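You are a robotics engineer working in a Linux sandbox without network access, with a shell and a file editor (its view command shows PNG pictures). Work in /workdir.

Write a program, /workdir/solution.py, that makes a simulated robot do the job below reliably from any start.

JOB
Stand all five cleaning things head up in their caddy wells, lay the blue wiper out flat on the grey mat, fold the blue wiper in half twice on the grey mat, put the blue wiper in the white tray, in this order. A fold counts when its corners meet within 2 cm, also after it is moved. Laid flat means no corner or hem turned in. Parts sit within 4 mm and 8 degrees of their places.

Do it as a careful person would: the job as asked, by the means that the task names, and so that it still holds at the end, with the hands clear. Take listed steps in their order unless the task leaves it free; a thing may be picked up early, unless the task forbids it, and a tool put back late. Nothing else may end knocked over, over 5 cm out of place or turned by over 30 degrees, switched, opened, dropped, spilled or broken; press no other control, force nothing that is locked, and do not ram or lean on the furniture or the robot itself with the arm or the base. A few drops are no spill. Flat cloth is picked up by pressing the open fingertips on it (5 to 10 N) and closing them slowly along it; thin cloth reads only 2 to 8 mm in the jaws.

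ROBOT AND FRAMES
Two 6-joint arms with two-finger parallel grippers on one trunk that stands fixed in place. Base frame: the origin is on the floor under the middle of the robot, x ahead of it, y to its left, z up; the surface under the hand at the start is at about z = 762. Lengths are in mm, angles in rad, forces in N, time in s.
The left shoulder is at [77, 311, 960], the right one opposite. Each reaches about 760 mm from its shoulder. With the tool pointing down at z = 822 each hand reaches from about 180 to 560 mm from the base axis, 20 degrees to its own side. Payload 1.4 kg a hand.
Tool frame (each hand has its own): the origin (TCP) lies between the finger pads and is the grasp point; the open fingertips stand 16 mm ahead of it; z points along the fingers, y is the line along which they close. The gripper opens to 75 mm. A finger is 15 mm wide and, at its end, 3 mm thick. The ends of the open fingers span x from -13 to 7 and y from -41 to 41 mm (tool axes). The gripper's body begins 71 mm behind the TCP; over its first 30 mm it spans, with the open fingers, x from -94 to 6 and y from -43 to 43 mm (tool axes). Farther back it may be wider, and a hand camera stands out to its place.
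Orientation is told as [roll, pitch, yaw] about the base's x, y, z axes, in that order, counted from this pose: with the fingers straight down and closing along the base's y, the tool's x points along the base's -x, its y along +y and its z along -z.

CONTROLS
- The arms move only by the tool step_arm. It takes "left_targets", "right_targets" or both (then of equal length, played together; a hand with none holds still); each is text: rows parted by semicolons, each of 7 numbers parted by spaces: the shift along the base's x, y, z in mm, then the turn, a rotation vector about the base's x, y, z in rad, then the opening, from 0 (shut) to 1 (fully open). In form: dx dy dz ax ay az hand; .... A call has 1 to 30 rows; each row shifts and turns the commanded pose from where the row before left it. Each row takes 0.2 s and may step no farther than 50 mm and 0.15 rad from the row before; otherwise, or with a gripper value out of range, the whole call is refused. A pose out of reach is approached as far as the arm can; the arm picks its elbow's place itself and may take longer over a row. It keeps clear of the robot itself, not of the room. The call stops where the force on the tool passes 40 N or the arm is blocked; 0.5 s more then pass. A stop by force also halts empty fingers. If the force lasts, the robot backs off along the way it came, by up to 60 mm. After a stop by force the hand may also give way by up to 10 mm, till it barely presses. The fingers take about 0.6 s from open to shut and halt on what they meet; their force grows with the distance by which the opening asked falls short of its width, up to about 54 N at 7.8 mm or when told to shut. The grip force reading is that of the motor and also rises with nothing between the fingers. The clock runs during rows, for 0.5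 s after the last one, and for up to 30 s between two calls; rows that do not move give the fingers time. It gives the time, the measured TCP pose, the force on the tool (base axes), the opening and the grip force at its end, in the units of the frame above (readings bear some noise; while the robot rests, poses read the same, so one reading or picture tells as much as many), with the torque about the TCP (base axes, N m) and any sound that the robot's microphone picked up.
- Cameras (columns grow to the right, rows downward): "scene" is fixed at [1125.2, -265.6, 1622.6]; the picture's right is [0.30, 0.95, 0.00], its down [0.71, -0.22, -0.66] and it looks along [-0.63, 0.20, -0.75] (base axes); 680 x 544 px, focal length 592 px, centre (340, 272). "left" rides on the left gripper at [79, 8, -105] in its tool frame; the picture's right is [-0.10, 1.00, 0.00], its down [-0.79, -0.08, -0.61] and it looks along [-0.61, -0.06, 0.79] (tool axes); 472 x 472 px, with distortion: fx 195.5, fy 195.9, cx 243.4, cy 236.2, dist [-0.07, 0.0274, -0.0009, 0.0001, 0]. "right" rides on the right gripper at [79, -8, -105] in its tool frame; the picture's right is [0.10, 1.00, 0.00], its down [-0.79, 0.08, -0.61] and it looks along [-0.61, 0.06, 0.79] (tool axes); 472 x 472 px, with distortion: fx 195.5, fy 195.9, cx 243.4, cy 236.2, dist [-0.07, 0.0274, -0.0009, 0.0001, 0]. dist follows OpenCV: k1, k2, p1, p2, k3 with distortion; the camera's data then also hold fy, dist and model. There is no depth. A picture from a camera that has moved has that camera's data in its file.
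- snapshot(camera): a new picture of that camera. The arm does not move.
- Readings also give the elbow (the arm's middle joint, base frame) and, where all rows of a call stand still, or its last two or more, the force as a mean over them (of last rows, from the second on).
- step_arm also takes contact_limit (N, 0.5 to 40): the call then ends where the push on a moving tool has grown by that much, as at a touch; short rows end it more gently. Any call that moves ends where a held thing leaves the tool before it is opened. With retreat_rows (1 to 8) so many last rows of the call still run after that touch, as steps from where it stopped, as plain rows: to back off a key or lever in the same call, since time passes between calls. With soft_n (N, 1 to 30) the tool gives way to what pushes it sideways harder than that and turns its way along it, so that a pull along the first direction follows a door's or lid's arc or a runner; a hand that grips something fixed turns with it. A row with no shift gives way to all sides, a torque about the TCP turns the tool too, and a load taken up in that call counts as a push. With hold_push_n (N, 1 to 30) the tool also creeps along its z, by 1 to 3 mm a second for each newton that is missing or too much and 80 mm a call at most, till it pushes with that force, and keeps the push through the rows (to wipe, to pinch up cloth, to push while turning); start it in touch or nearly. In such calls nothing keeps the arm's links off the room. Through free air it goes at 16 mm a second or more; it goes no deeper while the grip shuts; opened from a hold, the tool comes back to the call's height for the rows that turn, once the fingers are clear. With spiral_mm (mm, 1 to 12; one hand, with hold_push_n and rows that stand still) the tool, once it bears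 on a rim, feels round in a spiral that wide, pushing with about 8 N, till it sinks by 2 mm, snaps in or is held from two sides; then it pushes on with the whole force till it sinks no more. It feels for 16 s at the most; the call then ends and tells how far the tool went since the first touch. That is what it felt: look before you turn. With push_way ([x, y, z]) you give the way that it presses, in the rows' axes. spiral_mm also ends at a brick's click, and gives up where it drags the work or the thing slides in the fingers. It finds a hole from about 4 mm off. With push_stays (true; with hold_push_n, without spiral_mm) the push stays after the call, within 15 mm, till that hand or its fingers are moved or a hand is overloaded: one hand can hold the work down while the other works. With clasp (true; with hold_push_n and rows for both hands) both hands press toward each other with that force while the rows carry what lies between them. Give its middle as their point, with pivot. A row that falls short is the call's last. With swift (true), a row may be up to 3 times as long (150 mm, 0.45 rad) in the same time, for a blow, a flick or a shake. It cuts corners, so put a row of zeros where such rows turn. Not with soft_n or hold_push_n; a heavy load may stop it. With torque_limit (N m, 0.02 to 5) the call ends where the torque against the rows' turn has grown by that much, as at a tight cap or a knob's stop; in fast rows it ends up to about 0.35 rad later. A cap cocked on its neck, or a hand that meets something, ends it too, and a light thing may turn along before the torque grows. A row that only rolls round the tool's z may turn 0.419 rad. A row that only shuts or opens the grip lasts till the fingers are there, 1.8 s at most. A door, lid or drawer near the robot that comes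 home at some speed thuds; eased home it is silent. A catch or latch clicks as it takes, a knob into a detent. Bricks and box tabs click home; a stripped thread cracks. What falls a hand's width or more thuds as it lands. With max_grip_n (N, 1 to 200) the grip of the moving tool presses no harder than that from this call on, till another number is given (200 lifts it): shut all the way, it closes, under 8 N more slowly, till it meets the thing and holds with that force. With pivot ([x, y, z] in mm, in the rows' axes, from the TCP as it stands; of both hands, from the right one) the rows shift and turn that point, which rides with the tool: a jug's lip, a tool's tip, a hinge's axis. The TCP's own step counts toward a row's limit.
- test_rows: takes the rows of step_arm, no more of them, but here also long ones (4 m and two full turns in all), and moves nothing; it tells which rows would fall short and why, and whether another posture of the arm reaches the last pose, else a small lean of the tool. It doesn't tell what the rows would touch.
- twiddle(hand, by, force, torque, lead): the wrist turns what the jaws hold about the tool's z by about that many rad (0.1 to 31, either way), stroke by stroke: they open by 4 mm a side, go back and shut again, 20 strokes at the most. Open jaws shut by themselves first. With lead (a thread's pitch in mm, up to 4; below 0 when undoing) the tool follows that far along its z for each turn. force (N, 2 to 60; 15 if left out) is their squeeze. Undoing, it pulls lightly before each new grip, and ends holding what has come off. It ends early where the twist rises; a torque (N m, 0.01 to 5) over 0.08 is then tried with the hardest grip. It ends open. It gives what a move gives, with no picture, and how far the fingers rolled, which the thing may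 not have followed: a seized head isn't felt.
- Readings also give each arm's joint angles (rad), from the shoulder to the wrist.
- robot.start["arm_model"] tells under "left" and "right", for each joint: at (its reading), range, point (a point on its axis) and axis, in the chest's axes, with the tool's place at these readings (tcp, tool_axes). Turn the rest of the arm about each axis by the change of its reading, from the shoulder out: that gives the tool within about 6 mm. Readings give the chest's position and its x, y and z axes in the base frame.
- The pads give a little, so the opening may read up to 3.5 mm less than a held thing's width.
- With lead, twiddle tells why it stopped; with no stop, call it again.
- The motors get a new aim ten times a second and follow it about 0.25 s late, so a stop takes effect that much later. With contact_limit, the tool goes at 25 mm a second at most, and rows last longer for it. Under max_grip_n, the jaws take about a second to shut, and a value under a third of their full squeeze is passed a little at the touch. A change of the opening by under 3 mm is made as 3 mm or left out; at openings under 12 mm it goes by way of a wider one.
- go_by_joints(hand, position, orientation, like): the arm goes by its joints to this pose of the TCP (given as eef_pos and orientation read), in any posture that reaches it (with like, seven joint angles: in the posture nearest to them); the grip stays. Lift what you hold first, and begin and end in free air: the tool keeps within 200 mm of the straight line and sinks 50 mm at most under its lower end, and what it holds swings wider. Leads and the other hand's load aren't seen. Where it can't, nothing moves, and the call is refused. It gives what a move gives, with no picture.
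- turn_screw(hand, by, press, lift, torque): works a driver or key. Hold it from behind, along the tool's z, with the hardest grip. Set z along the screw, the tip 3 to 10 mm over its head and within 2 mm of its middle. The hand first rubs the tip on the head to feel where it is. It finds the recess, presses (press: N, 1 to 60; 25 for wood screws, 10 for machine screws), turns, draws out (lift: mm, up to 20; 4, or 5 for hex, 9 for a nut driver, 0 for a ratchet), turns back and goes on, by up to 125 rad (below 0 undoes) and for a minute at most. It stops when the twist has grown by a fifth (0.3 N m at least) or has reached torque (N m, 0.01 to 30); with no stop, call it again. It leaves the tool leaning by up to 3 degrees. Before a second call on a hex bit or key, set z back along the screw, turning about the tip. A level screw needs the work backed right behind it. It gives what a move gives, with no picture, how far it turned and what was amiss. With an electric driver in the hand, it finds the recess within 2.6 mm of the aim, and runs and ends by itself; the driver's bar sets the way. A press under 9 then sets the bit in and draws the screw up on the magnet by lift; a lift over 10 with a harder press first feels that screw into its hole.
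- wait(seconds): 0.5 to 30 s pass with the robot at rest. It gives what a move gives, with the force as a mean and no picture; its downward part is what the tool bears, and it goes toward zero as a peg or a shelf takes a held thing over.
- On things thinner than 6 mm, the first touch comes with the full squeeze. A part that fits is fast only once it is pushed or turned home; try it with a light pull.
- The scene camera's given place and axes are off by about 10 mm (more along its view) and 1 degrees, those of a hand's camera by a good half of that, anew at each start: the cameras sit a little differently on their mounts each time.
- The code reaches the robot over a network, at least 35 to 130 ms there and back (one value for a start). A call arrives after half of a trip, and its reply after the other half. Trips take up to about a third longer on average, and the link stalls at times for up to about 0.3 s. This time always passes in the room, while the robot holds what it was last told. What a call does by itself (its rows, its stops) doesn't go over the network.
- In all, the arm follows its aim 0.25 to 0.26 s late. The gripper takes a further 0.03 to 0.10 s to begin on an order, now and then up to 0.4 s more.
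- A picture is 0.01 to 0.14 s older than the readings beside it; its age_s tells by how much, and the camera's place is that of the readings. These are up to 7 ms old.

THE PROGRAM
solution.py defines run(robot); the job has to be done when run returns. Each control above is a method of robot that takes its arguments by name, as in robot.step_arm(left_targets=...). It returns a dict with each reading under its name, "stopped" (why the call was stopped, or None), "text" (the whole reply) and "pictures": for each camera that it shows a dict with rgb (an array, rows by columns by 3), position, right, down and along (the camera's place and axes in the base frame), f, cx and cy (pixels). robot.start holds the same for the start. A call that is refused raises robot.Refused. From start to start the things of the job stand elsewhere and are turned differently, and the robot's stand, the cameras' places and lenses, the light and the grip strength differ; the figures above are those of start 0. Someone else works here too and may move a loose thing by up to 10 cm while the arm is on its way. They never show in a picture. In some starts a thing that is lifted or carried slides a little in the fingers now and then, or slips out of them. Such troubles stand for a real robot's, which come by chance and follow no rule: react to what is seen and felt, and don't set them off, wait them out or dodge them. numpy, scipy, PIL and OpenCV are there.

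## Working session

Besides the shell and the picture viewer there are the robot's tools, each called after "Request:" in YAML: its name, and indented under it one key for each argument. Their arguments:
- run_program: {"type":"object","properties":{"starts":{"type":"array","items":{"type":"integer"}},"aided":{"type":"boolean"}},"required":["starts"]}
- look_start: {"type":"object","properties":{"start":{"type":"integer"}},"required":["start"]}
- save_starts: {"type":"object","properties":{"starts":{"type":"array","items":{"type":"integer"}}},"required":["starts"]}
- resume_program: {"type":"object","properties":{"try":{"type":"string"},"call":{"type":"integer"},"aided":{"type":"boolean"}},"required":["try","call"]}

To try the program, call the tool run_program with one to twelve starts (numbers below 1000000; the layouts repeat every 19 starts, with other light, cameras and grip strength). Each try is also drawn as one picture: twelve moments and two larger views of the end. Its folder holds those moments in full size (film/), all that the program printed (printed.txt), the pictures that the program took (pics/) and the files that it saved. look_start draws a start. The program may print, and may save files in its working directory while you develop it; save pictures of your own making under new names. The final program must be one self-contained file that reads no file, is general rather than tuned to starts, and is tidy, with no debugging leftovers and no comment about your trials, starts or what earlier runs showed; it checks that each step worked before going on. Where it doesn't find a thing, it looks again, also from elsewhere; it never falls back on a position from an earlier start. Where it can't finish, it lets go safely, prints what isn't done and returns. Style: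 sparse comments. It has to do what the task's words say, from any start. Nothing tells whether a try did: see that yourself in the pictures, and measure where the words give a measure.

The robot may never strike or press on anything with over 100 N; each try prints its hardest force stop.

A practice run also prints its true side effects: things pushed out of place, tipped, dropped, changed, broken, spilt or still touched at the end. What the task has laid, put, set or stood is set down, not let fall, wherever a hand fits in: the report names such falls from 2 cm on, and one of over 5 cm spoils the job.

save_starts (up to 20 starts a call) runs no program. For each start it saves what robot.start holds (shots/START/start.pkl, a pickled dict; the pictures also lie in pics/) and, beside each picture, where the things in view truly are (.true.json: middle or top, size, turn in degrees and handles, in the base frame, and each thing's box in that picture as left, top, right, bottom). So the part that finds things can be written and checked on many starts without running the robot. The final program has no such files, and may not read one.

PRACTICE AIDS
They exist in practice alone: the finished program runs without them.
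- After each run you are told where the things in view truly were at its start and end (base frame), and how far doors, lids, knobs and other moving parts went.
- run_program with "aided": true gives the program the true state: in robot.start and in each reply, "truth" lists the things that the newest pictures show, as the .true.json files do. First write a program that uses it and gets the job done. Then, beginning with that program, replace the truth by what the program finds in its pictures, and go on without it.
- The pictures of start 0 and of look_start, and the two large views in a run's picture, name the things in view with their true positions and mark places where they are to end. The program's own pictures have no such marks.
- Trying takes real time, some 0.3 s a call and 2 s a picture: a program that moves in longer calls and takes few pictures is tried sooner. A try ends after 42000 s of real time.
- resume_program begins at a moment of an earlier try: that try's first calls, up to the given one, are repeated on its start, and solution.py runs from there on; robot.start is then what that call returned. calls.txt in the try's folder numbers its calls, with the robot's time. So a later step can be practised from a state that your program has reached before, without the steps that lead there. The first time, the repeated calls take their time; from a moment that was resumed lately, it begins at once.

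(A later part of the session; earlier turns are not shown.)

```bash
cd /workdir && sed -n 262,412p src/cloth.py
```

```text
    def hanging(self, view, centre):
        """The hanging wiper's picture, cast on an upright plane through this point; and that plane's level axis."""
        across = unit(np.cross(centre - view.eye, Z))
        heights, runs = np.arange(MAT_TOP + 40, HOOK[2] - 40, 2.0), np.arange(-130, 131, 2.0)
        grid = level(centre) + heights[:, None, None] * Z + runs[:, None] * across
        labels, count = ndimage.label(view.evidence(grid, "wiper")[0] > 0.5)
        if not count:
            raise Trouble("the hanging wiper isn't in sight")
        return grid[labels == 1 + np.bincount(labels.ravel())[1:].argmax()], across

    def lowest(self, views, guess):
        """Where the views' rays through the wiper's lowest point meet."""
        rays = []
        for view in views:
            points = self.hanging(view, guess)[0]
            rays.append(unit(points[points[:, 2] < points[:, 2].min() + 5].mean(0) - view.eye))
        asides = [np.eye(3) - np.outer(ray, ray) for ray in rays]
        return np.linalg.solve(sum(asides) + 0.003 * np.eye(3), sum(aside @ view.eye for aside, view in zip(asides, views)) + 0.003 * guess)

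    def section(self, views, point):
        """The middle, the length and the heading of the wiper's level section near this point."""
        axes, ends = [], []
        for view in views:
            points, across = self.hanging(view, point)
            runs = (points[np.abs(points[:, 2] - point[2]) < 4] - point) @ across
            if not len(runs):
                raise Trouble("the hanging wiper isn't in sight")
            axes.append(across[:2])
            ends.append((runs.min(), runs.max()))
        middle = np.linalg.lstsq(np.r_[axes, 0.2 * np.eye(2)], np.r_[np.mean(ends, 1), 0, 0], rcond=None)[0]
        widths = np.ptp(ends, axis=1)
        chords = [(length, way) for length in range(50, 101, 10) for way in np.arange(-2.7, 0.35, 0.1)]
        length, way = min(chords, key=lambda chord: norm(np.hypot(chord[0] * (axes @ heading(chord[1])[:2]), 22) - widths) + abs(chord[0] - 75) / 5)
        log("NOTE section", widths.round(), middle.round(), length, round(way, 1))  #DBG
        return point + vec(*middle, 0), length, way

    def catch(self):
        """Takes the hanging wiper in the left hand, by its edge just above the lowest corner."""
        rig, arm, views, tip = self.rig, self.left, [], HOOK - 300 * Z
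        facing = lambda point, way, back: at_tip(point - back * heading(way), tool_pose((0, 0, 0), way, 1.4, way)[:3, :3])
        STATE["tag"] = "air"  #DBG
        for way in (-1.7, -0.5, -1.1):
            rig.travel(arm, facing(vec(*tip[:2], np.clip(tip[2] + 60, HOOK[2] - 260, HOOK[2] - 190)), way, 125), 1.0)
            rig.wait(0.5)
            views.append(rig.look(arm.side))
            tip = self.lowest(views, tip)
        rig.look("scene"); log("NOTE tip", (tip - HOOK).round(), arm.side, (own_corners(rig) - tip).round().astype(int).tolist())  #DBG
        self.layered = HOOK[2] - tip[2] < 270
        if HOOK[2] - tip[2] < 255:
            raise Trouble("the blue wiper hangs folded")
        middle, length, way = self.section(views, tip + 48 * Z)
        edge = middle - (length / 2 - 20) * heading(way)
        way = np.clip(way, -1.7, -0.6)
        rig.travel(arm, facing(edge, way, 70))
        rig.settle({arm: facing(edge, way, 70)}, 3, 1)
        rig.move({arm: shifted(arm.aim, 70 * heading(way))}, 14)
        rig.look(arm.side)  #DBG
        rig.grip({arm: 0.0}, 6)
        rig.look("scene"); log("NOTE caught", arm.gap, (own_corners(rig) - arm.tip).round().astype(int).tolist())  #DBG
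        if arm.gap > 0.5:
            self.holds[arm] = None
        return arm in self.holds

    def offer(self):
        """Turns the hanging wiper until the left hand catches it."""
        for spin in (-0.5, 0.5, -1.3, 1.3):
            self.carry({self.right: at_tip(HOOK, upright(spin))}, 30)
            if self.catch():
                return
            self.rig.play(self.route({self.left: shifted(self.left.aim, -110 * self.left.aim[:3, 2])}))
        raise Trouble("the left hand doesn't catch the blue wiper")

    def lay(self, way, yaws):
        """Hangs the wiper taut between the hands and draws it down on the mat, going ahead (1) or back (-1)."""
        def poses(spots, span):
            splays = [np.interp(spot[2] - MAT_TOP, (40, 250), (0, 0.25)) for spot in spots]
            return {arm: [at_tip(spot + arm.sign * span / 2 * Y, rot(-arm.sign * splay * X) @ upright(yaws[arm])[:3, :3])
                          for spot, splay in zip(spots, splays)] for arm in yaws}

        span, middle = norm(self.left.tip - self.right.tip), vec(400, self.mat[1] - 15, MAT_TOP)
        rises = (poses([middle + vec(dx, 0, z), middle + 320 * Z], span) for z in (200, 120) for dx in (0, 50, -50))
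        rise = self.first_allowed(({arm: [arm.aim, shifted(arm.aim, 50 * Z), *path] for arm, path in rise.items()} for rise in rises), Y, 0)
        self.carry(rise, 25, Y)
        span = self.tighten(SIDE - 82, Y)
        STATE["tag"] = "hang"; self.rig.look("scene")  #DBG
        shifts = ((0, 0), (15, 0), (-15, 0), (0, -15), (30, 0), (-30, 0), (-15, -25), (15, -25), (0, -50))
        steps = lambda drag: ((SIDE + drag, SIDE + 2), (SIDE + drag - 70, SIDE - 26), (drag - 10, 45), (drag - 45, 20), (0, 6))
        lays = self.first_allowed((poses([self.place(dx, dy) + vec(way * (SIDE / 2 - 10 - back), 0, z) for back, z in steps(drag)], span)
                                   for drag in (100, 80, 60) for dx, dy in shifts), Y, 5)
        self.carry(lays, about=Y)
        STATE["tag"] = "down"; self.rig.look("scene")  #DBG

    def place(self, dx=0, dy=0):
        """Where on the mat the wiper is to lie: within easy reach, and away from the caddy."""
        caddy = self.rig.solids["caddy"]
        crowded = caddy.gap(self.mat + np.outer(np.linspace(-150, 150, 7), X) + vec(0, SIDE / 2, 10)).min() < 110
        return self.mat + vec(np.clip(430 - self.mat[0], -15, 15) + dx, (-28 if crowded else np.clip(-self.mat[1], -12, 12)) + dy, 0)

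    def pair(self, first, second):
        """Pinches at two points that close along the line between them."""
        right, left = sorted((first, second), key=lambda point: point[1])
        share = np.clip((norm(left - right) - 165) / 45, 0, 1)
        return {self.right: Pinch(right, unit(right - left), 45, share), self.left: Pinch(left, unit(left - right), 45, share)}

    def at_hem(self, sheet, first, second):
        """Pinches on the edge between two corners, which follow each other counter-clockwise."""
        first, second = (sheet.corner_near(point).point for point in (first, second))
        along = unit(second - first)
        edges = [sheet.edge_point(point, np.cross(along, Z)) for point in (first + 31 * along, second - 31 * along)]
        return self.pair(*(edge + 11 * np.cross(Z, along) for edge in edges))

    def hems(self):
        """Pairs of corners that may be the ends of a clean hem, the likeliest first."""
        sheet, found = self.sheet, []
        for a, b in itertools.permutations(sheet.corners, 2):
            along, edge = b.point - a.point, sheet.stretch(a.index, b.index)
            bulge = np.cross(edge - a.point, unit(along))[:, 2]
            if 230 < norm(along) < SIDE + 30 and len(edge) * sheet.CELL < 1.5 * norm(along) and abs(unit(along)[1]) > 0.4:
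                cost = (abs(norm(along) - SIDE) / 40 + np.abs(np.r_[bulge[:30], bulge[-30:]]).max() / 15 + np.ptp(bulge) / 70
                        + sum(max(0, abs(corner.angle - 1.55) - 0.15) for corner in (a, b)) * 2 + 0.1 * (along[1] < 0) + 0.7 * (along[1] * self.way > 0))
                if self.doubled:
                    # The crease lies nearest, and a true corner has trailed farthest.
                    cost += (sheet.ring[:, 0].max() - max(a.point[0], b.point[0])) / 40 + 0.8 * (along[0] > 30) + 3 * (along[1] < 0)
                found.append((cost, a.point, b.point))
        return sorted(found, key=lambda hem: hem[0])

    def on_mat(self, points=None, margin=0):
        return (np.abs(apply(inv(self.rig.mat.pose), self.sheet.ring if points is None else points)[:, :2]) < MAT_HALF - margin).all()

    def nearer_first(self, point):
        return sorted(self.rig.arms.values(), key=lambda arm: -arm.sign * point[1])

    def examine(self, corners):
        """Improves the outline round these corners by a close look at each."""
        rig = self.rig
        for corner in sorted(corners, key=lambda corner: -corner[0]):
            arm = self.nearer_first(corner)[0]
            far = corner[0] > self.sheet.middle[0]
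            goals = (leaned(arm, at_tip(corner + vec(-20 if far else 75, 0, z), upright(0)))[0] for z in (60, 100, 140))
            goal = next((goal for goal in goals if room(arm.balls([goal], 75), rig.solids.values()).min() > 12), None)
            if goal is not None:
                self.make_way(arm, goal, 60)
                rig.travel(arm, goal, 1.0)
                STATE["tag"] = "examine"  #DBG
                self.sheet.refine(rig.learn(arm), corner, 130)

    def stance(self, pinch):
        options = itertools.product((pinch, pinch._replace(tilt=-0.15)), self.nearer_first(pinch.point))
        return next(((arm, stances[0][1]) for pinch, arm in options if (stances := self.stances(arm, pinch, None))), (None, None))
```

```bash
cd /workdir && cat src/folds.py src/main.py
```

```text
def blade(tip, course, pitch, gap=0.0, flip=0.0):
    """The hand on its side, pointing along the course, with its lower fingertip at this point; then turned over about x."""
    T = at_tip(vec(*tip), rot(-flip * X) @ tool_pose((0, 0, 0), course - np.pi / 2, np.pi / 2 - pitch, course)[:3, :3])
    return shifted(T, gap / 2 * T[:3, 1])


def frame_at(point, left):
    return pose(point, rot((bearing(left) - np.pi / 2) * Z))


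def top_falls_short(view, corners):
    """Whether a shadow on the packet shows the top layer's hem well inside the left edge, or its corner turned in."""
    frame = frame_at(corners[2], np.cross(Z, corners[2] - corners[3]))
    shade = lambda x, y: np.log(1 + view.sample(view.project(apply(frame, -x[..., None] * X - y[..., None] * Y))).sum(-1))
    runs = np.linspace(12, 118, 40)
    lines = np.array([depth + slope * runs for depth in range(13, 45) for slope in np.linspace(-0.1, 0.1, 15) if depth + 147 * slope > 6])
    line = np.median((shade(runs, lines - 4) + shade(runs, lines + 3)) / 2 - shade(runs, lines), axis=1).max()
    corner = shade(*np.mgrid[3:32, 3:32])
    log("NOTE shadows %.3f %.2f" % (line, np.median(corner) - corner.min()))  #DBG
    return line > 0.03 or np.median(corner) - corner.min() > 0.45


class Folder(Wiper):
    """Folds the blue wiper and puts it away."""

    COURSES = (1.15, 1.3, 1.45, 1.57)

    def __init__(self, rig):
        super().__init__(rig)
        self.stage = 0

    @staticmethod
    def lying_down(tip):
        return [blade(tip + shift, *rest) for shift, *rest in ((8 * Z, 0.35, 0.6), (vec(4, 0, 6), 0.45, 0.55, 66))]

    @staticmethod
    def furrow(far_right, course):
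        """The lower finger's way along under the strip's right end."""
        spots = (((-130, 20, 4), 0.8, 0.52), ((-129, 18, 3), course, 0.44), ((-63, 18, 3), course, 0.44), ((-60, 25, 4), course, 0.44))
        return [far_right @ blade(*spot, 66) for spot in spots]

    def fold_once(self):
        """Lays the wiper down doubled, with the crease toward the robot; the right hand's lower finger stays under it."""
        rig, arm = self.rig, self.right
        corners = np.array([(x, y, 0) for x in (-15, 137) for y in (-149, 149)])
        places = itertools.product(self.COURSES[:3], (0.1, 0.2, 0), (15, 25, 5, -5, -20), (375, 350, 400))
        ends = ((course, pose((x, self.mat[1] + dy, MAT_TOP), rot(turn * Z))) for course, turn, dy, x in places)
        ends = [end for course, end in ends if self.on_mat(apply(end, corners), 10)
                and rig.allows({arm: end @ (self.lying_down(-128 * Y) + self.furrow(pose((140, -158, 0)), course))}, 4, gap=66)]
        self.lift_ridge(0.507)
        self.lay_doubled(self.sideways, SIDE / 2 - 14, ends)
        frame = frame_at(vec(*tip_of(arm.aim)[:2], MAT_TOP), self.left.tip - arm.tip)
        self.slip_off(self.left)
        rig.park(self.left)
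        shut, opened = frame @ self.lying_down(0 * Y)
        rig.move({arm: shut}, 10)
        rig.play({arm: between(shut, opened, 8)}, {arm: np.linspace(0, 66 / 75, 9)[1:]})
        STATE["tag"] = "half"; rig.look("right")  #DBG
        sheet = self.glance(MAT_TOP + 2)
        expected = (np.abs(apply(inv(frame), sheet.GRID)[..., :2] - (62, 127)) < (SIDE / 4, SIDE / 2)).all(-1)
        sheet.blue[expected & ~sheet.shown] = 1
        sheet.trace()
        size, _, blunt = sheet.misfit(SIDE, SIDE / 2)
        pairs(self, 1); log("NOTE misfit", round(size), round(_), blunt.round(), self.on_mat(), (arm.tip - self.mat * Y).round(), round(bearing(frame[:3, 0]), 2))  #DBG
        if size > 25 or blunt[1:].max() > 18 or not self.on_mat(margin=-12):
            raise Trouble("the first fold came out askew")

    def slide(self, poses, lag=0 * Z):
        """Feels for the mat with the lower finger and slides it along there."""
        rig, arm = self.rig, self.right
        self.holds[arm] = None
        for _ in range(4):
            rig.move({arm: shifted(arm.pushing(poses[0], -1.2 * Z), lag)}, 7)
            sunk = MAT_TOP + 3 + lag[2] - arm.tip[2]
            if sunk < 1.5:
                break
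            lag = lag - min(sunk, 6) * Z
        if not rig.move({arm: [shifted(arm.pushing(T, -1.2 * Z), lag) for T in poses[1:]]}, 7):
            raise Trouble("the finger doesn't get under the blue wiper")
        STATE["tag"] = "under"; log("NOTE under", arm.tip - tip_of(poses[-1]), arm.force, lag)  #DBG

    def clamp(self, T):
        """Shuts the hand on what lies on its lower finger."""
        rig, arm = self.rig, self.right
        shut = shifted(T, 15 * Z - arm.opening * 75 / 2 * T[:3, 1])
        shut = at_tip(tip_of(shut), shut[:3, :3] @ rot(0.05 * X))
        rig.play({arm: between(arm.aim, shut, 7)}, {arm: np.linspace(arm.opening, 0, 8)[1:]})
        rig.grip({arm: 0.0})
        STATE["tag"] = "shut"; rig.look("right"); log("NOTE clamp", arm.gap)  #DBG
        self.check_holds()

    def plough(self):
        """Slides the lower finger from the crease to beyond the middle of the strip's right end, and clamps it there."""
        rig, arm = self.rig, self.right
        _, far_right, far_left, _ = self.sheet.quad()
        frame = frame_at(far_right, far_left - far_right)
        course = max(self.COURSES, key=lambda course: min(1, rig.clearance({arm: self.furrow(frame, course)}, 66).min()))
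        hem = lambda sheet: sheet.edge_point(apply(frame, 25 * Y), frame[:3, 0]) @ frame[:3, 0]
        poses, before = self.furrow(frame, course), hem(self.sheet)
        try:
            if pin := self.choose({self.left: easiest(self.left, apply(frame, vec(-70, 140, 3)))}):
                self.press(pin)
            self.slide(poses)
            rig.look("right")  #DBG
        finally:
            rig.park(self.left)
        STATE["tag"] = "end"  #DBG
        pushed = np.clip(hem(self.glance(MAT_TOP + 2)) - before, 0, 30)
        log("NOTE pushed", bool(pin), round(hem(self.sheet) - before, 1))  #DBG
        self.clamp(poses[-1])
        return frame @ pose(pushed * vec(1, 0.45, 0)), course

    def trailing(self, left):
        """The frame of the two corners at the strip's trailing end, going by its crease."""
        sheet = self.glance(MAT_TOP + 2)
        sheet.clear((sheet.GRID - self.right.tip) @ left < 100)
        STATE["tag"] = "drawn"  #DBG
        sheet.refine(self.close_view(self.left, sheet.middle + 30 * left), sheet.middle + 30 * left, 160)
        self.rig.park(self.left)
        near_right, _, far_left, near_left = sheet.quad()
        frame = frame_at(near_left, near_left - near_right) @ pose(146 * X)
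        pairs(self, "drawn"); LOG[-1]["frame"] = frame; log("NOTE trailing", apply(inv(frame), far_left).round(), sheet.misfit(SIDE, SIDE)[2].round())  #DBG
        seen = apply(inv(frame), far_left)
        if norm(seen) > 14 or np.linalg.norm(sheet.ring - far_left, axis=1).min() > 16:
            raise Trouble("the first fold came out askew")
        # Where even the outer corner falls short, the other one falls shorter.
        return frame @ pose(np.clip(seen * (2, 0.7, 0), (-9, 0, 0), (0, 5, 0)))

    def fold_again(self):
        """Clamps the strip's right end, draws the strip within reach and turns the end over like a page."""
        rig, arm = self.rig, self.right
        frame, course = self.plough()
        x, depth, _ = apply(inv(frame), arm.tip)
        if x < -80:
            raise Trouble("the finger doesn't get under the blue wiper")
        turn = ((-252, 42, 0.6), (-219, 58, 1.2), (-174, 62, 1.55), (-124, 62, 1.55), (-66, 50, 1.3), (-3 - depth, 22, 1.1))
        arc = lambda frame: [frame @ blade((x, y, z), course, 0.47, 0, flip) for y, z, flip in turn]
        back = next((back for back in range(0, 170, 10) if arm.reaches(arc(frame @ pose((SIDE - 28 - back) * Y))[-3:], 0).all()), 170)
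        log("NOTE course", course, "back", back, "x", round(x), round(depth)); LOG[-1]["clamp"] = (x, depth)  #DBG
        if back:
            self.carry({arm: [frame @ blade((x, y, 36), course, 0.47) for y in (25, 30 - back)]}, 14)
        frame = self.trailing(frame[:3, 1])
        self.carry({arm: arc(frame)}, 15)
        rig.settle({arm: arc(frame)[-1]}, 2, 2)
        STATE["tag"] = "arc"; rig.look("scene"); log("NOTE arc", apply(inv(frame), arm.tip))  #DBG
        rig.play({arm: leaned(arm, between(arm.aim, shifted(arm.aim, 30 * frame[:3, 1] + 12 * Z), 5))}, {arm: np.linspace(0.15, 0.7, 5)})
        self.withdraw(arm)
        neat = self.folded()
        log("NOTE quad", apply(inv(frame), self.sheet.quad())[:, :2].round().astype(int).tolist())  #DBG
        if not (neat and self.on_mat(margin=-12)) or np.abs(apply(inv(frame), self.sheet.quad()[2]) - 1.5 * Y).max() > 11:
            raise Trouble("the second fold came out askew")

    def close_view(self, arm, point):
        rig, way = self.rig, bearing(point - arm.chain.base)
        poses = (tool_pose(point, way / 2, lean, way) @ pose((-30, 0, -distance)) for distance in (110, 160, 210) for lean in np.arange(0, 1.1, 0.05))
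        goal = next((T for T in poses if rig.allows({arm: [T]}, 30 if self.holds else 15, gap=75)), None)
        if goal is None:
            return rig.look("scene")
        rig.travel(arm, goal, 1.0)
        rig.wait(0.5)
        return rig.learn(arm)

    def folded(self, z=MAT_TOP + 4):
        sheet = self.survey(z)
        STATE["tag"] = "packet"  #DBG
        view = self.close_view(self.right, sheet.middle)
        sheet.refine(view, sheet.middle, 150)
        size, stray, blunt = sheet.misfit(SIDE / 2, SIDE / 2)
        pairs(self, 2); log("NOTE misfit", round(size), round(stray), blunt.round(), self.on_mat())  #DBG
        return size < 17 and stray < 14 and (blunt < (18, 18, 10.5, 18)).all() and not top_falls_short(view, sheet.quad() + (z + 1.5 - MAT_TOP) * Z)

    def scoop(self, wanted):
        """Clamps all four layers of the packet at its second crease, with the hand as near to this course as there is room."""
        rig, arm = self.rig, self.right
        near_right, far_right, far_left, near_left = self.sheet.quad()
        frame = frame_at((near_right + far_right) / 2, far_left + near_left - far_right - near_right)
        courses = sorted((0.85, 1.0, *self.COURSES), key=lambda course: abs(course - wanted))
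        for pitch, course in itertools.product((0.39, 0.46, 0.53), courses):
            way = [frame @ blade(((depth - 44) / np.tan(max(course, 1.15)), depth, 2), course, pitch, 66) for depth in (-20, -10, 47)]
            if rig.allows({arm: way}, 3, gap=66):
                break
        else:
            raise Trouble("there is no room to take the folded wiper")
        log("NOTE scoop", pitch, course)  #DBG
        rig.travel(arm, shifted(way[0], 50 * Z), 66 / 75)
        self.slide(way, self.lower({arm: way[0]})[arm])
        rig.look("right")  #DBG
        self.clamp(way[-1])
        return frame[:3, 1], course

    def put_away(self):
        """Trails the packet low, crease first, over the tray's rim and draws the finger out from under it."""
        rig, arm = self.rig, self.right
        rig.park()
        tray = locate_tray(rig)
        tray = pose(vec(*tray[:2, 3], TABLE + 4), rot(wrap(4 * bearing(tray[:3, 0])) / 4 * Z))
        held = lambda frame, spot, course, flip=0.5: frame @ blade(spot, course, 0, 0, flip)
        # The hand turns the packet so that its open edges trail, as far as the wrist allows.
        turned = lambda frame, spots, most: next((c for c in np.arange(most, 0.6, -0.05) if arm.reaches([held(frame, spot, c) for spot in spots]).all()), 0.6)
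        final = turned(tray, ((0, 185, 30), (0, -50, 30)), 1.25)
        left, course = self.scoop(final - 0.05)
        start, gate, final = vec(*arm.tip[:2], MAT_TOP), apply(tray, 185 * Y), min(final, course + 0.1)
        spots = [start + share * level(gate - start) + 35 * Z for share in (0.3, 0.65)]
        self.carry({arm: [held(frame_at(start, left), (0, -15, 35), course),
                          *(held(np.eye(4), spot, turned(np.eye(4), [spot], course + bearing(start - gate) - np.pi / 2)) for spot in spots),
                          held(tray, (0, 185, 40), final), held(tray, (0, 135, 42), final)]}, 16)
        STATE["tag"] = "gate"; rig.look("scene")  #DBG
        self.carry({arm: [held(tray, (0, 90, 42), final), held(tray, (0, 45, 38), final)]}, 16)
        ring = apply(inv(tray), self.glance(TABLE + 27).ring)
        tip = apply(inv(tray), arm.tip)
        x = np.clip(tip[0] - (ring[:, 0].min() + ring[:, 0].max()) / 2, -25, 25)
        y = np.clip(tip[1] - ring[:, 1].max() + max(72, np.ptp(ring[:, 1]) / 2), -62, 0)
        log("NOTE over rim", tip.round(), ring[:, :2].min(0), ring[:, :2].max(0), round(x), round(y), course, round(final, 2))  #DBG
        ways = ({arm: [held(tray, (x, y, 22), final, flip), held(tray, (x - 25, y - 55, 46), final, flip)]} for flip in (0.5, 0.65, 0.8, 0.95))
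        down, out = self.first_allowed(ways, None, 6)[arm]
        self.carry({arm: down}, 14)
        STATE["tag"] = "down"; rig.look("scene")  #DBG
        rig.play({arm: leaned(arm, between(down, out, 8))}, {arm: 0.35})
        self.withdraw(arm)
        if not (self.folded(TABLE + 8) and self.in_tray()):
            raise Trouble("the blue wiper doesn't lie folded in the tray")

    def in_tray(self):
        ring = apply(inv(self.rig.solids["tray"].pose), self.sheet.ring)[:, :2]
        log("NOTE in tray", ring.min(0), ring.max(0))  #DBG
        return np.abs(ring).max() < 118

    def finish(self):
        """Goes through the stages, and begins anew where the folds have come apart."""
        stages, setbacks, again = (self.spread, self.fold_once, self.fold_again, self.put_away), 0, False
        if self.stage == 2: self.glance(MAT_TOP + 2); self.holds[self.right] = None  #DBG
        elif self.stage == 3: self.folded()  #DBG
        elif self.stage: self.survey()  #DBG
        while self.stage < len(stages):
            checkpoint(self.rig, "stage%d" % self.stage, stage=self.stage, layered=self.layered)  #DBG
            try:
                stages[self.stage]()
                self.stage += 1
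            except Trouble as trouble:
                print(f"Setback: {trouble}.")
                log("TROUBLE SETBACK", trouble, why())  #DBG
                self.let_go()
                setbacks += 1
                if setbacks > 10 or not self.stage:
                    raise
                worth_a_look, again = self.stage == 3 and not again, False
                with suppress(Trouble):
                    again = worth_a_look and self.folded()
                if not again:
                    self.stage, self.layered, self.doubled = 0, self.stage > 1, self.stage == 1
                elif self.in_tray():
                    self.stage += 1
def prepare(rig):
    """Finds the mat and the tray, and measures both arms against the mat."""
    if not rig.find_mat():
        rig.park()
        if not rig.find_mat():
            raise Trouble("the grey mat isn't in sight")
    rig.park(rig.left)
    for arm in (rig.right, rig.left):
        rig.calibrate(arm)
        e = arm.error; log(arm.side, len(arm.sightings), len(arm.tips), np.degrees(e[:6]), e[6:9], np.degrees(e[9:12]), e[12:15], np.degrees(e[15:18]))  #DBG
        rig.park(arm)
    locate_tray(rig)
    checkpoint(rig, "cal")  #DBG


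def work(rig, undone):
    """Does the job, striking each step off the list once the pictures show it done."""
    if not RESUME: prepare(rig)  #DBG
    if "stage" not in STATE.get("more", {}): left = Stower(rig).stow_all(); log("LEFT", left); seats(rig)  #DBG
    else: left = []  #DBG
    """  #DBG
    prepare(rig)
    left = Stower(rig).stow_all()
    """  #DBG
    if left:
        raise Trouble("not in the caddy: " + ", ".join(left))
    del undone[0]
    folder = Folder(rig)
    folder.__dict__.update(STATE.get("more", {}))  #DBG
    try:
        folder.finish()
        while log("NOTE DONE") or rig.reply["t"] < CYCLE: folder.stage, folder.layered = 0, True; folder.finish()  #DBG
    finally:
        del undone[:folder.stage]


def run(robot):
    undone = ["standing the cleaning things in their wells", "laying the blue wiper out flat", "the first fold",
              "the second fold", "putting the blue wiper in the tray"]
    rig, STATE["more"] = restore(robot) if RESUME else (Rig(Spy(robot)), {})  #DBG
    """  #DBG
    rig = Rig(robot)
    """  #DBG
    try:
        work(rig, undone)
    except (Trouble, robot.Refused) as trouble:
        print(f"Stopped: {trouble}.")
        log("TROUBLE END", trouble, why())  #DBG
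        with suppress(Trouble, robot.Refused):
            rig.park()
    except Late: log("TROUBLE LATE")  #DBG
    except Exception: import traceback; log(traceback.format_exc()[-700:]); print("EXCEPTION")  #DBG
    log("NOTE END", len(undone)); dump(rig)  #DBG
    print("Not done: " + "; ".join(undone) + "." if undone else "The job is done.")
```

```bash
cd /workdir && cat src/cam.py && cat t_36.py && cat t_38.py
```

```text
# Ranges of log(red / green), log(blue / green) and brightness, where the mat reads (140, 140, 140).
COLOURS = {
    "mat": ((-0.08, 0.10), (-0.07, 0.07), (80, 215)),
    "table": ((-1.6, -0.13), (-0.25, 0.03), (12, 170)),
    "wiper": ((-0.85, -0.15), (0.14, 0.50), (28, 400)),
    "slate": ((-0.22, 0.00), (0.10, 0.32), (50, 215)),
    "white": ((-0.13, 0.12), (-0.10, 0.08), (70, 260)),
    "tray": ((-0.06, 0.12), (-0.09, 0.06), (95, 260)),
    "frosted": ((-0.15, 0.15), (-0.10, 0.08), (45, 220)),
    "black": ((-0.10, 0.25), (-0.08, 0.22), (5, 95)),
    "green": ((-1.8, -0.35), (-0.9, -0.33), (25, 170)),
    "orange": ((0.25, 1.3), (-1.9, -0.35), (55, 260)),
    "yellow": ((-0.03, 0.20), (-2.2, -0.50), (70, 260)),
    "blue": ((-2.6, -0.45), (0.28, 1.0), (35, 260)),
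    "bristle": ((0.08, 0.28), (-0.50, -0.16), (50, 235)),
}


def likeness(rgb, colour):
    red, green, blue = (rgb[..., k] + 6.0 for k in range(3))
    value = np.maximum(np.maximum(red, green), blue) - 6.0
    soft = 0.035 + 1.2 / green
    (r0, r1), (b0, b1), (v0, v1) = COLOURS[colour]
    r, b = np.log(red / green), np.log(blue / green)
    out = (np.maximum(np.maximum(r0 - r, r - r1), 0) ** 2 + np.maximum(np.maximum(b0 - b, b - b1), 0) ** 2) / soft ** 2
    out += (np.maximum(v0 - value, 0) / (0.15 * v0)) ** 2 + (np.maximum(value - v1, 0) / (0.1 * v1)) ** 2
    return np.exp(-0.5 * out)


class View:
    """A colour-balanced picture with its lens and the camera's pose."""

    def __init__(self, picture, gain=(1.06, 1.0, 1.0)):
        self.raw = np.asarray(picture["rgb"])
        self.height, self.width = self.raw.shape[:2]
        axes = np.array([picture[k] for k in ("right", "down", "along")], float).T
        self.told = pose(picture["position"], Rotation.from_matrix(axes).as_matrix())
        self.pose, self.spread = self.told, None
        self.focal = vec(picture["f"], picture.get("fy", picture["f"]))
        self.centre = vec(picture["cx"], picture["cy"]) - 0.5
        self.dist = np.array(picture.get("dist", [0] * 5), float)
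        self.image = cv2.GaussianBlur(self.raw.astype(np.float32), (0, 0), 0.6) * np.float32(gain)
        self.covered = np.zeros((self.height, self.width), np.float32)
        self.maps = {}

    @property
    def eye(self):
        return self.pose[:3, 3]

    def distort(self, x, y):
        k1, k2, p1, p2, k3 = self.dist
        r2 = np.minimum(x * x + y * y, 5.0)
        gain = 1 + r2 * (k1 + r2 * (k2 + r2 * k3))
        return (x * gain + 2 * p1 * x * y + p2 * (r2 + 2 * x * x),
                y * gain + p1 * (r2 + 2 * y * y) + 2 * p2 * x * y)

    def pixels(self, local):
        depth = np.maximum(local[..., 2], 0.01)
        bent = self.distort(local[..., 0] / depth, local[..., 1] / depth)
        return np.stack(bent, -1) * self.focal + self.centre

    def project(self, points):
        return self.pixels(apply(inv(self.pose), points))

    def rays(self, pixels):
        seen = (np.asarray(pixels, float) - self.centre) / self.focal
        flat = seen.copy()
        for _ in range(12):
            flat += 0.8 * (seen - np.stack(self.distort(flat[..., 0], flat[..., 1]), -1))
        return unit(np.concatenate([flat, np.ones_like(flat[..., :1])], -1)) @ self.pose[:3, :3].T

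    def sample(self, pixels, image=None):
        image = self.image if image is None else image
        shape = np.shape(pixels)[:-1]
        flat = np.clip(np.reshape(pixels, (-1, 2)), -10, 2000)
        padded = np.zeros(((len(flat) // 512 + 1) * 512, 2), np.float32)
        padded[:len(flat)] = flat
        got = cv2.remap(image, padded.reshape(-1, 512, 2), None, cv2.INTER_LINEAR, borderMode=cv2.BORDER_REPLICATE)
        return got.reshape(len(padded), -1)[:len(flat)].reshape(shape + image.shape[2:])

    def shows(self, pixels):
        inside = ((pixels > 3) & (pixels < (self.width - 4, self.height - 4))).all(-1)
        return inside & (self.sample(pixels, self.covered) < 0.5)

    def unclipped(self):
        """The picture with overexposed blue restored, going by how far red falls short of green."""
        red, green, blue = np.moveaxis(self.image, -1, 0)
        guess = green * np.minimum(((green + 6) / (red + 6)) ** 0.8, 1.3)
        return np.dstack([red, green, np.where(self.raw[..., 2] > 247, np.maximum(blue, guess), blue)])

    def map(self, colour):
        if colour not in self.maps:
            self.maps[colour] = likeness(self.unclipped() if colour == "wiper" else self.image, colour).astype(np.float32)
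        return self.maps[colour]

    def evidence(self, points, colour):
        """How much the picture shows this colour at these places, and which of them it shows at all."""
        pixels = self.project(points)
        shown = self.shows(pixels)
        return self.sample(pixels, self.map(colour)) * shown, shown

    def cover(self, corners):
        """Marks what a convex solid with these corners hides."""
        local = apply(inv(self.pose), corners)
        pairs = np.triu_indices(len(local), 1)
        local = np.concatenate([local[pairs[0]] * f + local[pairs[1]] * (1 - f) for f in np.linspace(0, 1, 5)])
        local = local[local[:, 2] > 0.3 * np.linalg.norm(local, axis=1)]
        if len(local) > 2:
            hull = cv2.convexHull(np.round(self.pixels(local)).astype(np.int32))
            cv2.fillConvexPoly(self.covered, hull, 1.0)

    def cover_balls(self, centres, radii):
        for local, radius in zip(apply(inv(self.pose), centres), radii):
            if local[2] > 0.3 * norm(local):
                size = self.focal[0] * (radius + 6) * norm(local) / local[2] ** 2
                cv2.circle(self.covered, tuple(int(round(v)) for v in self.pixels(local)), int(size) + 1, 1.0, -1)
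exec(open('dev.py').read())
exec(open('fake.py').read().split("Sheet.refine=")[0].split("\n",1)[1])
ims=[]
for r,n in [a.split(':') for a in sys.argv[1:]]:
    d='runs/'+r.replace('_','_start'); D=load_run(d); e=next(e for e in D['log'] if e['n']==int(n))
    rig,_=fake_rig(sorted(glob.glob(d+'/cp_*stage1.pkl'))[0]); v=view_of(e)
    for s,a in rig.arms.items(): a.gap=e['gaps'][s]; v.cover_balls(*a.balls(e['tools'][s]))
    S=Sheet(v,[b for k,b in rig.solids.items() if k!='tray'],MAT_TOP+2); print(v.eye,S.misfit(SIDE,SIDE/2),S.quad()[:,:2].round().tolist())
    im=np.uint8(np.stack([~S.shown*120,S.blue*200,S.blue*255],-1)); i,j=((S.middle-S.GRID[0,0])[:2]/2).astype(int)
    ims.append(up(im[max(0,i-100):i+100,j-150:j+150],2)); ims.append(cv2.resize(np.uint8(np.clip(v.image,0,255)),(600,400)))
save('a',grid(ims,2))
# signed corner measures against the truth; hem costs against the truth
exec(open('dev.py').read())
import re
R=[];H=[]
def signed(S):
    q=S.quad(); out=[]
    for c in q:
        d=S.ring-c; d=d[np.linalg.norm(d,axis=1)<60]; out.append(-(d@unit(c-S.middle)).max() if len(d) else 60)
    return np.array(out)
for d in sorted(sum([glob.glob('runs/%s_*'%r) for r in sys.argv[1:]],[])):
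    D=load_run(d); L=D['log']; txt=open(d+'/dbg.txt').read()
    own=lambda e:next((fixed_of(D,np.array(t['own_corners'])) for t in e['truth'] or [] if t['name']=='blue wiper'),None)
    for k,e in enumerate(L):
        if e['tag']!='survey' or e['cam']!='scene' or own(e) is None: continue
        c=own(e)
        if [x['tag'] for x in L[k+1:k+5]]==['examine']*4:
            S=Sheet(view_of(e)); q=S.quad(); a=signed(S); ua=S.misfit(SIDE,SIDE)[2]
            try:
                for x,p in zip(L[k+1:k+5],sorted(q,key=lambda p:-p[0])): S.refine(covered_view(D,x),p,130)
            except Trouble: continue
            b=signed(S); q=S.quad(); size,_,ub=S.misfit(SIDE,SIDE)
            for i in range(4):
                t=c[np.linalg.norm(c-q[i],axis=1).argmin()]; R.append((d[5:],e['n'],i,size,a[i],b[i],ua[i],ub[i],t[2]-MAT_TOP,norm(t-q[i]),(t-q[i])@unit(S.middle-q[i]),level(view_of(e).eye-q[i])@unit(q[i]-S.middle)/(view_of(e).eye[2]-MAT_TOP)))
        elif '#%d] NOTE hems'%e['n'] in txt:
            cp=glob.glob(d+'/cp_%04d_spread.pkl'%e['n'])
            if not cp: continue
            w=Wiper.__new__(Wiper); w.sheet=Sheet(view_of(e)); w.way=0; w.doubled=pickle.load(open(cp[0],'rb'))['more']['doubled']; h=w.hems()
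            if h: dd=np.linalg.norm((np.array(h[0][1:])[:,None]-c)[...,:2],axis=2); H.append((round(h[0][0],1),d[5:],e['n'],w.doubled,dd.argmin(1).tolist(),dd.min(1).round().tolist()))
pickle.dump((R,H),open('/tmp/r38.pkl','wb'))
for h in sorted(H):
    if 2<h[0]<4.6: print(*h)
```

```bash
cd /workdir && cat src/shape.py src/models.py | head -220; grep -n "def look" -A22 src/rig.py; grep -n "solids\[" src/*.py | head -20
```

```text
class Shape:
    """A stack of round or oblong sections along z: (foot, top, half size at foot, at top, colour)."""

    def __init__(self, sections, step=3.0, beside=None, hollow=None):
        self.sections, self.step, self.beside, self.hollow = sections, step, beside, hollow
        self.round = np.isscalar(sections[0][2])
        self.length = max(section[1] for section in sections)
        self.radius = max(norm(np.atleast_1d(half)) for section in sections for half in section[2:4])
        self.edges = []
        for foot, top, low, high, colour in sections:
            if colour:
                self.add_solid(self.ring(low, foot), self.ring(high, top), colour)

    def ring(self, half, z):
        if self.round:
            angles = np.arange(40) * np.pi / 20
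            return np.c_[half * np.cos(angles), half * np.sin(angles), np.full(40, z)]
        return np.c_[np.array([[1, -1], [1, 1], [-1, 1], [-1, -1]]) * half, np.full(4, z)]

    def add_edge(self, a, b, faces, colour):
        count = max(1, round(norm(b - a) / self.step))
        for f in (np.arange(count) + 0.5) / count:
            self.edges.append((a + f * (b - a), unit(b - a), *faces, min(1.0, norm(b - a) / self.step), colour))
        self.table = None

    def add_solid(self, low, high, colour):
        sides = unit(np.cross(np.roll(low, -1, 0) - low, high - low))
        for k, side in enumerate(sides):
            after = (k + 1) % len(low)
            self.add_edge(low[k], low[after], (side, -Z, side - Z), colour)
            self.add_edge(high[k], high[after], (side, Z, side + Z), colour)
            self.add_edge(low[k], high[k], (side, sides[k - 1], side + sides[k - 1]), colour)

    def add_rim(self, ring, colour, hole=False):
        """The border of a level face: an edge from whichever side above it is seen."""
        for a, b in zip(ring, np.roll(ring, -1, 0)):
            self.add_edge(a, b, (Z, -Z, np.cross(b - a, -Z if hole else Z)), colour)

    def gap(self, local):
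        """Distance of points from the surface, below zero inside."""
        gaps = []
        for foot, top, low, high, _ in self.sections:
            f = np.clip((local[..., 2] - foot) / (top - foot), 0, 1)
            if self.round:
                across = [np.hypot(local[..., 0], local[..., 1]) - (low + f * (high - low))]
            else:
                across = [np.abs(local[..., k]) - (low[k] + f * (high[k] - low[k])) for k in (0, 1)]
            parts = np.array(across + [np.maximum(foot - local[..., 2], local[..., 2] - top)])
            gaps.append(np.sqrt((np.maximum(parts, 0) ** 2).sum(0)) + np.minimum(parts.max(0), 0))
        return np.maximum(np.min(gaps, 0), -self.hollow.gap(local) if self.hollow else -np.inf)

    def outline(self, eye):
        """Points of the outline seen from eye, with tangent, outward direction, weight and colour."""
        if self.table is None:
            self.table = [np.array(column) for column in zip(*self.edges)]
        point, tangent, first, second, out, weight, colour = self.table
        toward = unit(eye - point)
        keep = ((first * toward).sum(1) > 0) != ((second * toward).sum(1) > 0)
        return point[keep], tangent[keep], unit(out[keep]), weight[keep], colour[keep]


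class Body:
    """A shape at a pose, with the covariance of that pose (None where it is taken as known)."""

    def __init__(self, shape, T=None, spread=None):
        self.shape, self.pose, self.spread = shape, T, spread
        self.found = self.share = self.support = 0.0

    def gap(self, points):
        return self.shape.gap(apply(inv(self.pose), points))


def spread_of(shift, turn):
    return np.diag(np.r_[np.broadcast_to(shift, 3), np.radians(np.broadcast_to(turn, 3))] ** 2)


def hidden(points, eye, solids):
    out = np.zeros(len(points), bool)
    if len(points) and solids:
        runs = np.r_[np.arange(2, 30, 3.0), np.arange(30, 220, 6.0)]
        along = points[:, None] + unit(eye - points)[:, None] * runs[:, None]
        for solid in solids:
            out |= solid.gap(along).min(1) < -0.3
    return out


def find_edges(view, pixels, normals, colours, reach, beside):
    """Searches along each normal for the place where its colour ends."""
    offsets = np.arange(-reach - 3, reach + 3.01, 0.5)
    profile = view.sample(pixels[:, None] + normals[:, None] * offsets[:, None])
    width = len(offsets) - 12
    part = lambda shift: profile[:, 6 + shift:6 + shift + width]
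    inner, outer = (part(-3) + part(-4)) / 2, (part(3) + part(4)) / 2
    slope = np.linalg.norm(part(1) - part(-1), axis=2)
    score = np.zeros(slope.shape)
    for colour in set(colours):
        rows = colours == colour
        other = likeness(outer[rows], beside) if beside else 1 - likeness(outer[rows], colour)
        contrast = (inner[rows].sum(2) + 1) / (outer[rows].sum(2) + 1)
        if colour == "slate":
            other = np.maximum(other, np.clip((contrast - 1.1) * 4, 0, 1))
        elif colour == "black":
            other = np.maximum(other, np.clip((0.75 - contrast) * 8, 0, 1) * likeness(outer[rows], "frosted"))
        score[rows] = likeness(inner[rows], colour) * other
    score *= slope / (slope + 0.06 * inner.max(2) + 3) * np.exp(-0.4 * (offsets[6:-6] / reach) ** 2)
    score[:, 1:-1] *= (slope[:, 1:-1] >= slope[:, :-2]) & (slope[:, 1:-1] >= slope[:, 2:])
    best = score[:, 1:-1].argmax(1) + 1
    rows = np.arange(len(pixels))
    before, peak, after = (slope[rows, best + k] for k in (-1, 0, 1))
    found = offsets[6:-6][best] + 0.25 * (before - after) / np.minimum(before - 2 * peak + after, -1e-3)
    found = pixels + normals * found[:, None]
    return found, (score[rows, best] > 0.15) & view.shows(found)


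def match_outline(view, body, reach, solids):
    point, tangent, out, weight, colour = body.shape.outline(apply(inv(body.pose), view.eye))
    world = apply(body.pose, point)
    pixels = view.project(world)
    keep = view.shows(pixels)
    keep[keep] = ~hidden(world[keep], view.eye, solids)
    if not keep.any():
        return None
    point, world, pixels, weight = point[keep], world[keep], pixels[keep], weight[keep]
    tangent = view.project(world + 0.1 * tangent[keep] @ body.pose[:3, :3].T) - pixels
    normal = unit(np.c_[tangent[:, 1], -tangent[:, 0]])
    outward = view.project(world + 0.1 * out[keep] @ body.pose[:3, :3].T) - pixels
    normal *= np.where((outward * normal).sum(1) < 0, -1, 1)[:, None]
    weight = weight * np.minimum(np.linalg.norm(tangent, axis=1) * 10 * body.shape.step / 3, 1.5)
    found, good = find_edges(view, pixels, normal, colour[keep], reach, body.shape.beside)
    # A pale thing's edge need not show against the mat.
    unseen = np.isin(colour[keep], ("white", "frosted")) & ~good
    weight *= 1 - 0.8 * unseen * likeness(view.sample(pixels + 4 * normal), "white")
    return point[good], found[good], normal[good], weight[good], weight.sum()


def align(views, bodies, reaches=(8, 4, 2, 2), others=()):
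    """Moves the uncertain cameras and bodies until the outlines lie on the pictures' edges."""
    free = [item for item in (*views, *bodies) if item.spread is not None]
    slot = {id(item): slice(6 * k, 6 * k + 6) for k, item in enumerate(free)}
    start = [item.pose for item in free]
    # The last unknown is how many pixels outside the true outline the edges show.
    prior = np.eye(6 * len(free) + 1) * (4 if all(view.spread is None for view in views) else 1e6)
    for item in free:
        prior[slot[id(item)], slot[id(item)]] = np.linalg.inv(item.spread)
    x = np.zeros(len(prior))
    solids = [body for body in (*bodies, *others) if body.shape.length > 3]
    for reach in reaches:
        matches = [(view, body, match_outline(view, body, reach, solids)) for view in views for body in bodies]
        matches = [match for match in matches if match[2] is not None]
        for scale in (reach / 2, reach / 4, reach / 5):
            info, pull = np.zeros_like(prior), np.zeros_like(x)
            tally = {id(body): [0.0, 1e-6] for body in bodies}
            for view, body, (point, found, normal, weight, total) in matches:
                world = apply(body.pose, point)
                pixels = view.project(world)
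                miss = ((pixels - found) * normal).sum(1) + x[-1]
                slope = np.stack([((view.project(world + 0.1 * a) - pixels) * normal).sum(1) * 10 for a in (X, Y, Z)], 1)
                J = np.zeros((len(point), len(x)))
                J[:, -1] = 1
                for item, sign in ((view, -1), (body, 1)):
                    if id(item) in slot:
                        J[:, slot[id(item)]] = sign * np.c_[slope, np.cross(world - item.pose[:3, 3], slope)]
                w = weight / (1 + (miss / max(scale, 0.5)) ** 2) ** 2 / (0.7 + 0.3 * reach) ** 2 * 2
                info += J.T @ (J * w[:, None])
                pull += J.T @ (w * miss)
                tally[id(body)][0] += weight[np.abs(miss) < 1.2].sum()
                tally[id(body)][1] += total
            x -= np.linalg.solve(info + prior, pull + prior @ x)
            x[-1] = np.clip(x[-1], -1, 1)
            for item, first in zip(free, start):
                item.pose = nudged(first, x[slot[id(item)]])
    for body in bodies:
        body.found, body.due = tally[id(body)]
        body.share = body.found / body.due
    for item in free:
        item.info = info[slot[id(item)], slot[id(item)]]
TABLE, MAT_TOP, RAIL = 760.0, 761.2, 10.0
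MAT_HALF = vec(195.3, 200.3)
CADDY_HALF, CADDY_TOP = (106.0, 29.0), 35.7
# Each well's place along the caddy and its half size.
WELLS = {"alcohol dispenser": (-76.0, 22.5), "swab tube": (-24.0, 15.5), "flux pen": (14.0, 7.9),
         "board brush": (48.0, (10.7, 6.7)), "gel bottle": (86.0, 11.7)}
SHAPES = {
    "alcohol dispenser": Shape([(0, 34.7, 22.2, 22.2, "white"), (34.7, 60.3, 22, 22, "green"),
                                (60.3, 64, 22.2, 22.2, "white"), (64, 72, 22.2, 15, "white"),
                                (72, 86, 14, 14, None), (86, 92, 15, 18, None)]),
    "swab tube": Shape([(0, 35, 15, 15, "frosted"), (35, 67.8, 15.2, 15.2, "orange"), (67.8, 71, 15, 15, None),
                        (71, 85, 15.5, 15.5, "orange")]),
    "flux pen": Shape([(0.5, 88.3, 7.5, 7.5, "yellow"), (88.3, 119, 7.5, 6.7, "black")]),
    "board brush": Shape([(0, 98, (10, 5), (10, 5), "black"), (98, 109.5, (10, 5), (10, 5), None),
                          (109.5, 128, (9.3, 5), (9.3, 5), "bristle")]),
    "gel bottle": Shape([(0, 32.7, 11, 11, "blue"), (32.7, 54.9, 11.3, 11.3, "white"), (54.9, 62.7, 11, 8.3, "blue"),
                         (62.7, 73.2, 6.7, 6.7, "white"), (73.2, 88, 3, 2, None)]),
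}


def mat_shape():
    shape = Shape([(-2, 0, MAT_HALF, MAT_HALF, None)], step=9, beside="table")
    shape.add_rim(shape.ring(MAT_HALF, 0), "mat")
    return shape


def caddy_shape():
    shape = Shape([(0, CADDY_TOP, CADDY_HALF, CADDY_HALF, None)], step=4)
    shape.add_rim(shape.ring(CADDY_HALF, CADDY_TOP), "slate")
    for place, half in WELLS.values():
        shape.add_rim(Shape([(0, 1, half, half, None)]).ring(half, CADDY_TOP) + place * X, "slate", hole=True)
    return shape


MAT, CADDY = mat_shape(), caddy_shape()
TRAY = Shape([(0, 25, (109, 109), (110, 110), "tray")], step=8, hollow=Shape([(-50, 80, (102, 102), (102, 102), None)]))
REST = Shape([(0, RAIL + 3, (41, 31), (41, 31), None)], hollow=Shape([(-50, 80, (90, 20), (90, 20), None)]))
BEAM = Body(Shape([(0, 62, (160, 434), (160, 434), None)]), pose((0, 0, 794)))
193:    def look(self, camera):
194-        picture = self.robot.snapshot(camera=camera)["pictures"][camera]
195-        view = View(picture, self.gains[camera])
196-        view.name = camera
197-        if camera in self.arms:
198-            arm = self.arms[camera]
199-            view.pose = arm.pose @ arm.true_mount()
200-            for corners in (PALM, finger_corners(arm.gap, -1), finger_corners(arm.gap, 1)):
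201-                view.cover(apply(arm.pose, corners))
202-        elif self.scene_pose is not None:
203-            view.pose = self.scene_pose
204-        for arm in self.arms.values():
205-            if arm.side != camera and self.scene_pose is not None:
206-                view.cover_balls(*arm.balls(arm.pose))
207-        record(self, view, picture)  #DBG
208-        return view
209-
210-    def balance(self, view):
211-        ticks = np.linspace(-0.9, 0.9, 25)
212-        points = apply(self.mat.pose, np.stack(np.meshgrid(*np.outer(MAT_HALF, ticks), [0]), -1).reshape(-1, 3))
213-        pixels = view.project(points)
214-        colours = view.sample(pixels[view.shows(pixels)])
215-        colours = colours[likeness(colours, "white") > 0.1]
src/cloth.py:357:        caddy = self.rig.solids["caddy"]
src/find.py:112:            rig.solids["tray"] = tray
src/folds.py:224:        ring = apply(inv(self.rig.solids["tray"].pose), self.sheet.ring)[:, :2]
src/plan.py:30:    return spun(seat(rig.solids["caddy"], name), ANY_SPIN if SHAPES[name].round else FLIPS)
src/plan.py:103:        own[able] += sum(crowding(gap(solids[name]), 0.5, 5) / 2 for name in ("caddy", "rest") if name in solids)
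src/plan.py:106:            for extra, body in zip(extras[name], (solids[name], Body(SHAPES[name], seat(solids["caddy"], name)))):
src/plan.py:125:        return Move(costs.min(), self.name, self.grasps[grasp], spin, self.home, inv(self.rig.solids["caddy"].pose) @ self.targets[target])
src/plan.py:133:        body = rig.solids[name]
src/stow.py:34:            self.solids[name].pose = body.pose @ inv(old.pose) @ self.solids[name].pose
src/stow.py:35:        self.solids["caddy"] = body
src/stow.py:41:        known = refitted(views, old or Body(shape, seat(self.solids["caddy"], name)), others, 0.4)
src/stow.py:43:        stowed = bodies and norm(known.pose[:3, 3] - seat(self.solids["caddy"], name)[:3, 3]) < 6
src/stow.py:55:        self.solids[name] = body
src/stow.py:76:        off = inv(seat(self.solids["caddy"], name)) @ self.solids[name].pose
src/stow.py:81:        body = refitted(views, self.solids[name], self.others(name), 0.5)
src/stow.py:103:        goal = lambda: self.solids[name].pose @ move.spin @ move.grasp
src/stow.py:104:        surveyed = self.solids[name].pose
src/stow.py:173:            in_view = match_outline(view, self.solids["caddy"], 2, [thing])
src/stow.py:179:        return self.solids["caddy"].pose @ move.place @ inv(self.held)
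src/stow.py:292:            self.release(move, self.solids[move.name].pose)
```

```bash
cd /workdir && cat > t_39.py <<'E'
import pickle, numpy as np
R,H=pickle.load(open('/tmp/r38.pkl','rb'))
print(len(R))
R=[r for r in R if r[3]<24 and (r[6]+r[7]>13 or r[8]>7)]
for near in (True,False):
    print('near' if near else 'far', 'run n i size | sA sB | uA uB | z miss inward obl')
    for r in sorted([r for r in R if (r[2] in (0,3))==near],key=lambda r:r[8]):
        if max(r[6],r[7])<20: print(r[0][-3:],r[1],r[2],'|%3.0f %3.0f |%3.0f %3.0f | z%3.0f m%3.0f in%3.0f o%.1f'%r[4:])
E
python3 t_39.py | awk 'NR<400' | wc -l; python3 t_39.py | head -3
```

```text
189
1036
near run n i size | sA sB | uA uB | z miss inward obl
171 679 0 | 11  14 | 12  16 | z  1 m 22 in 21 o-0.6Exception ignored on flushing sys.stdout:
BrokenPipeError: [Errno 32] Broken pipe
```

```bash
cd /workdir && cat > t_39.py <<'E'
import pickle, numpy as np, cv2
R,H=pickle.load(open('/tmp/r38.pkl','rb'))
R=[r for r in R if r[3]<24]
W=480; ims=[]
for cols,name in (((6,7),'unsigned'),((4,5),'signed')):
    row=[]
    for near in (True,False):
        im=np.full((W,W,3),255,np.uint8); P=lambda x,y:(int((x+10)*W/40),int(W-(y+10)*W/40))
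        for g in range(-10,31,5):
            cv2.line(im,P(g,-10),P(g,30),(220,220,220)); cv2.line(im,P(-10,g),P(30,g),(220,220,220)); cv2.putText(im,str(g),P(g,-9.5),0,0.35,(0,0,0)); cv2.putText(im,str(g),P(-10,g),0,0.35,(0,0,0))
        for r in R:
            if (r[2] in (0,3))==near:
                z,inw=r[8],r[10]
                c=(0,0,255) if z>12 else (0,165,255) if z>8 else (255,0,0) if inw>13 else (0,170,0) if z>5 else (150,150,150)
                cv2.circle(im,P(r[cols[0]],r[cols[1]]),2 if c==(150,150,150) else 3,c,-1)
        cv2.putText(im,name+(' near' if near else ' far')+' x=scene y=close',(10,15),0,0.5,(0,0,0)); row.append(im)
    ims.append(np.hstack(row))
cv2.imwrite('v/a.png',np.vstack(ims))
E
python3 t_39.py
```

```text
(no output)
```

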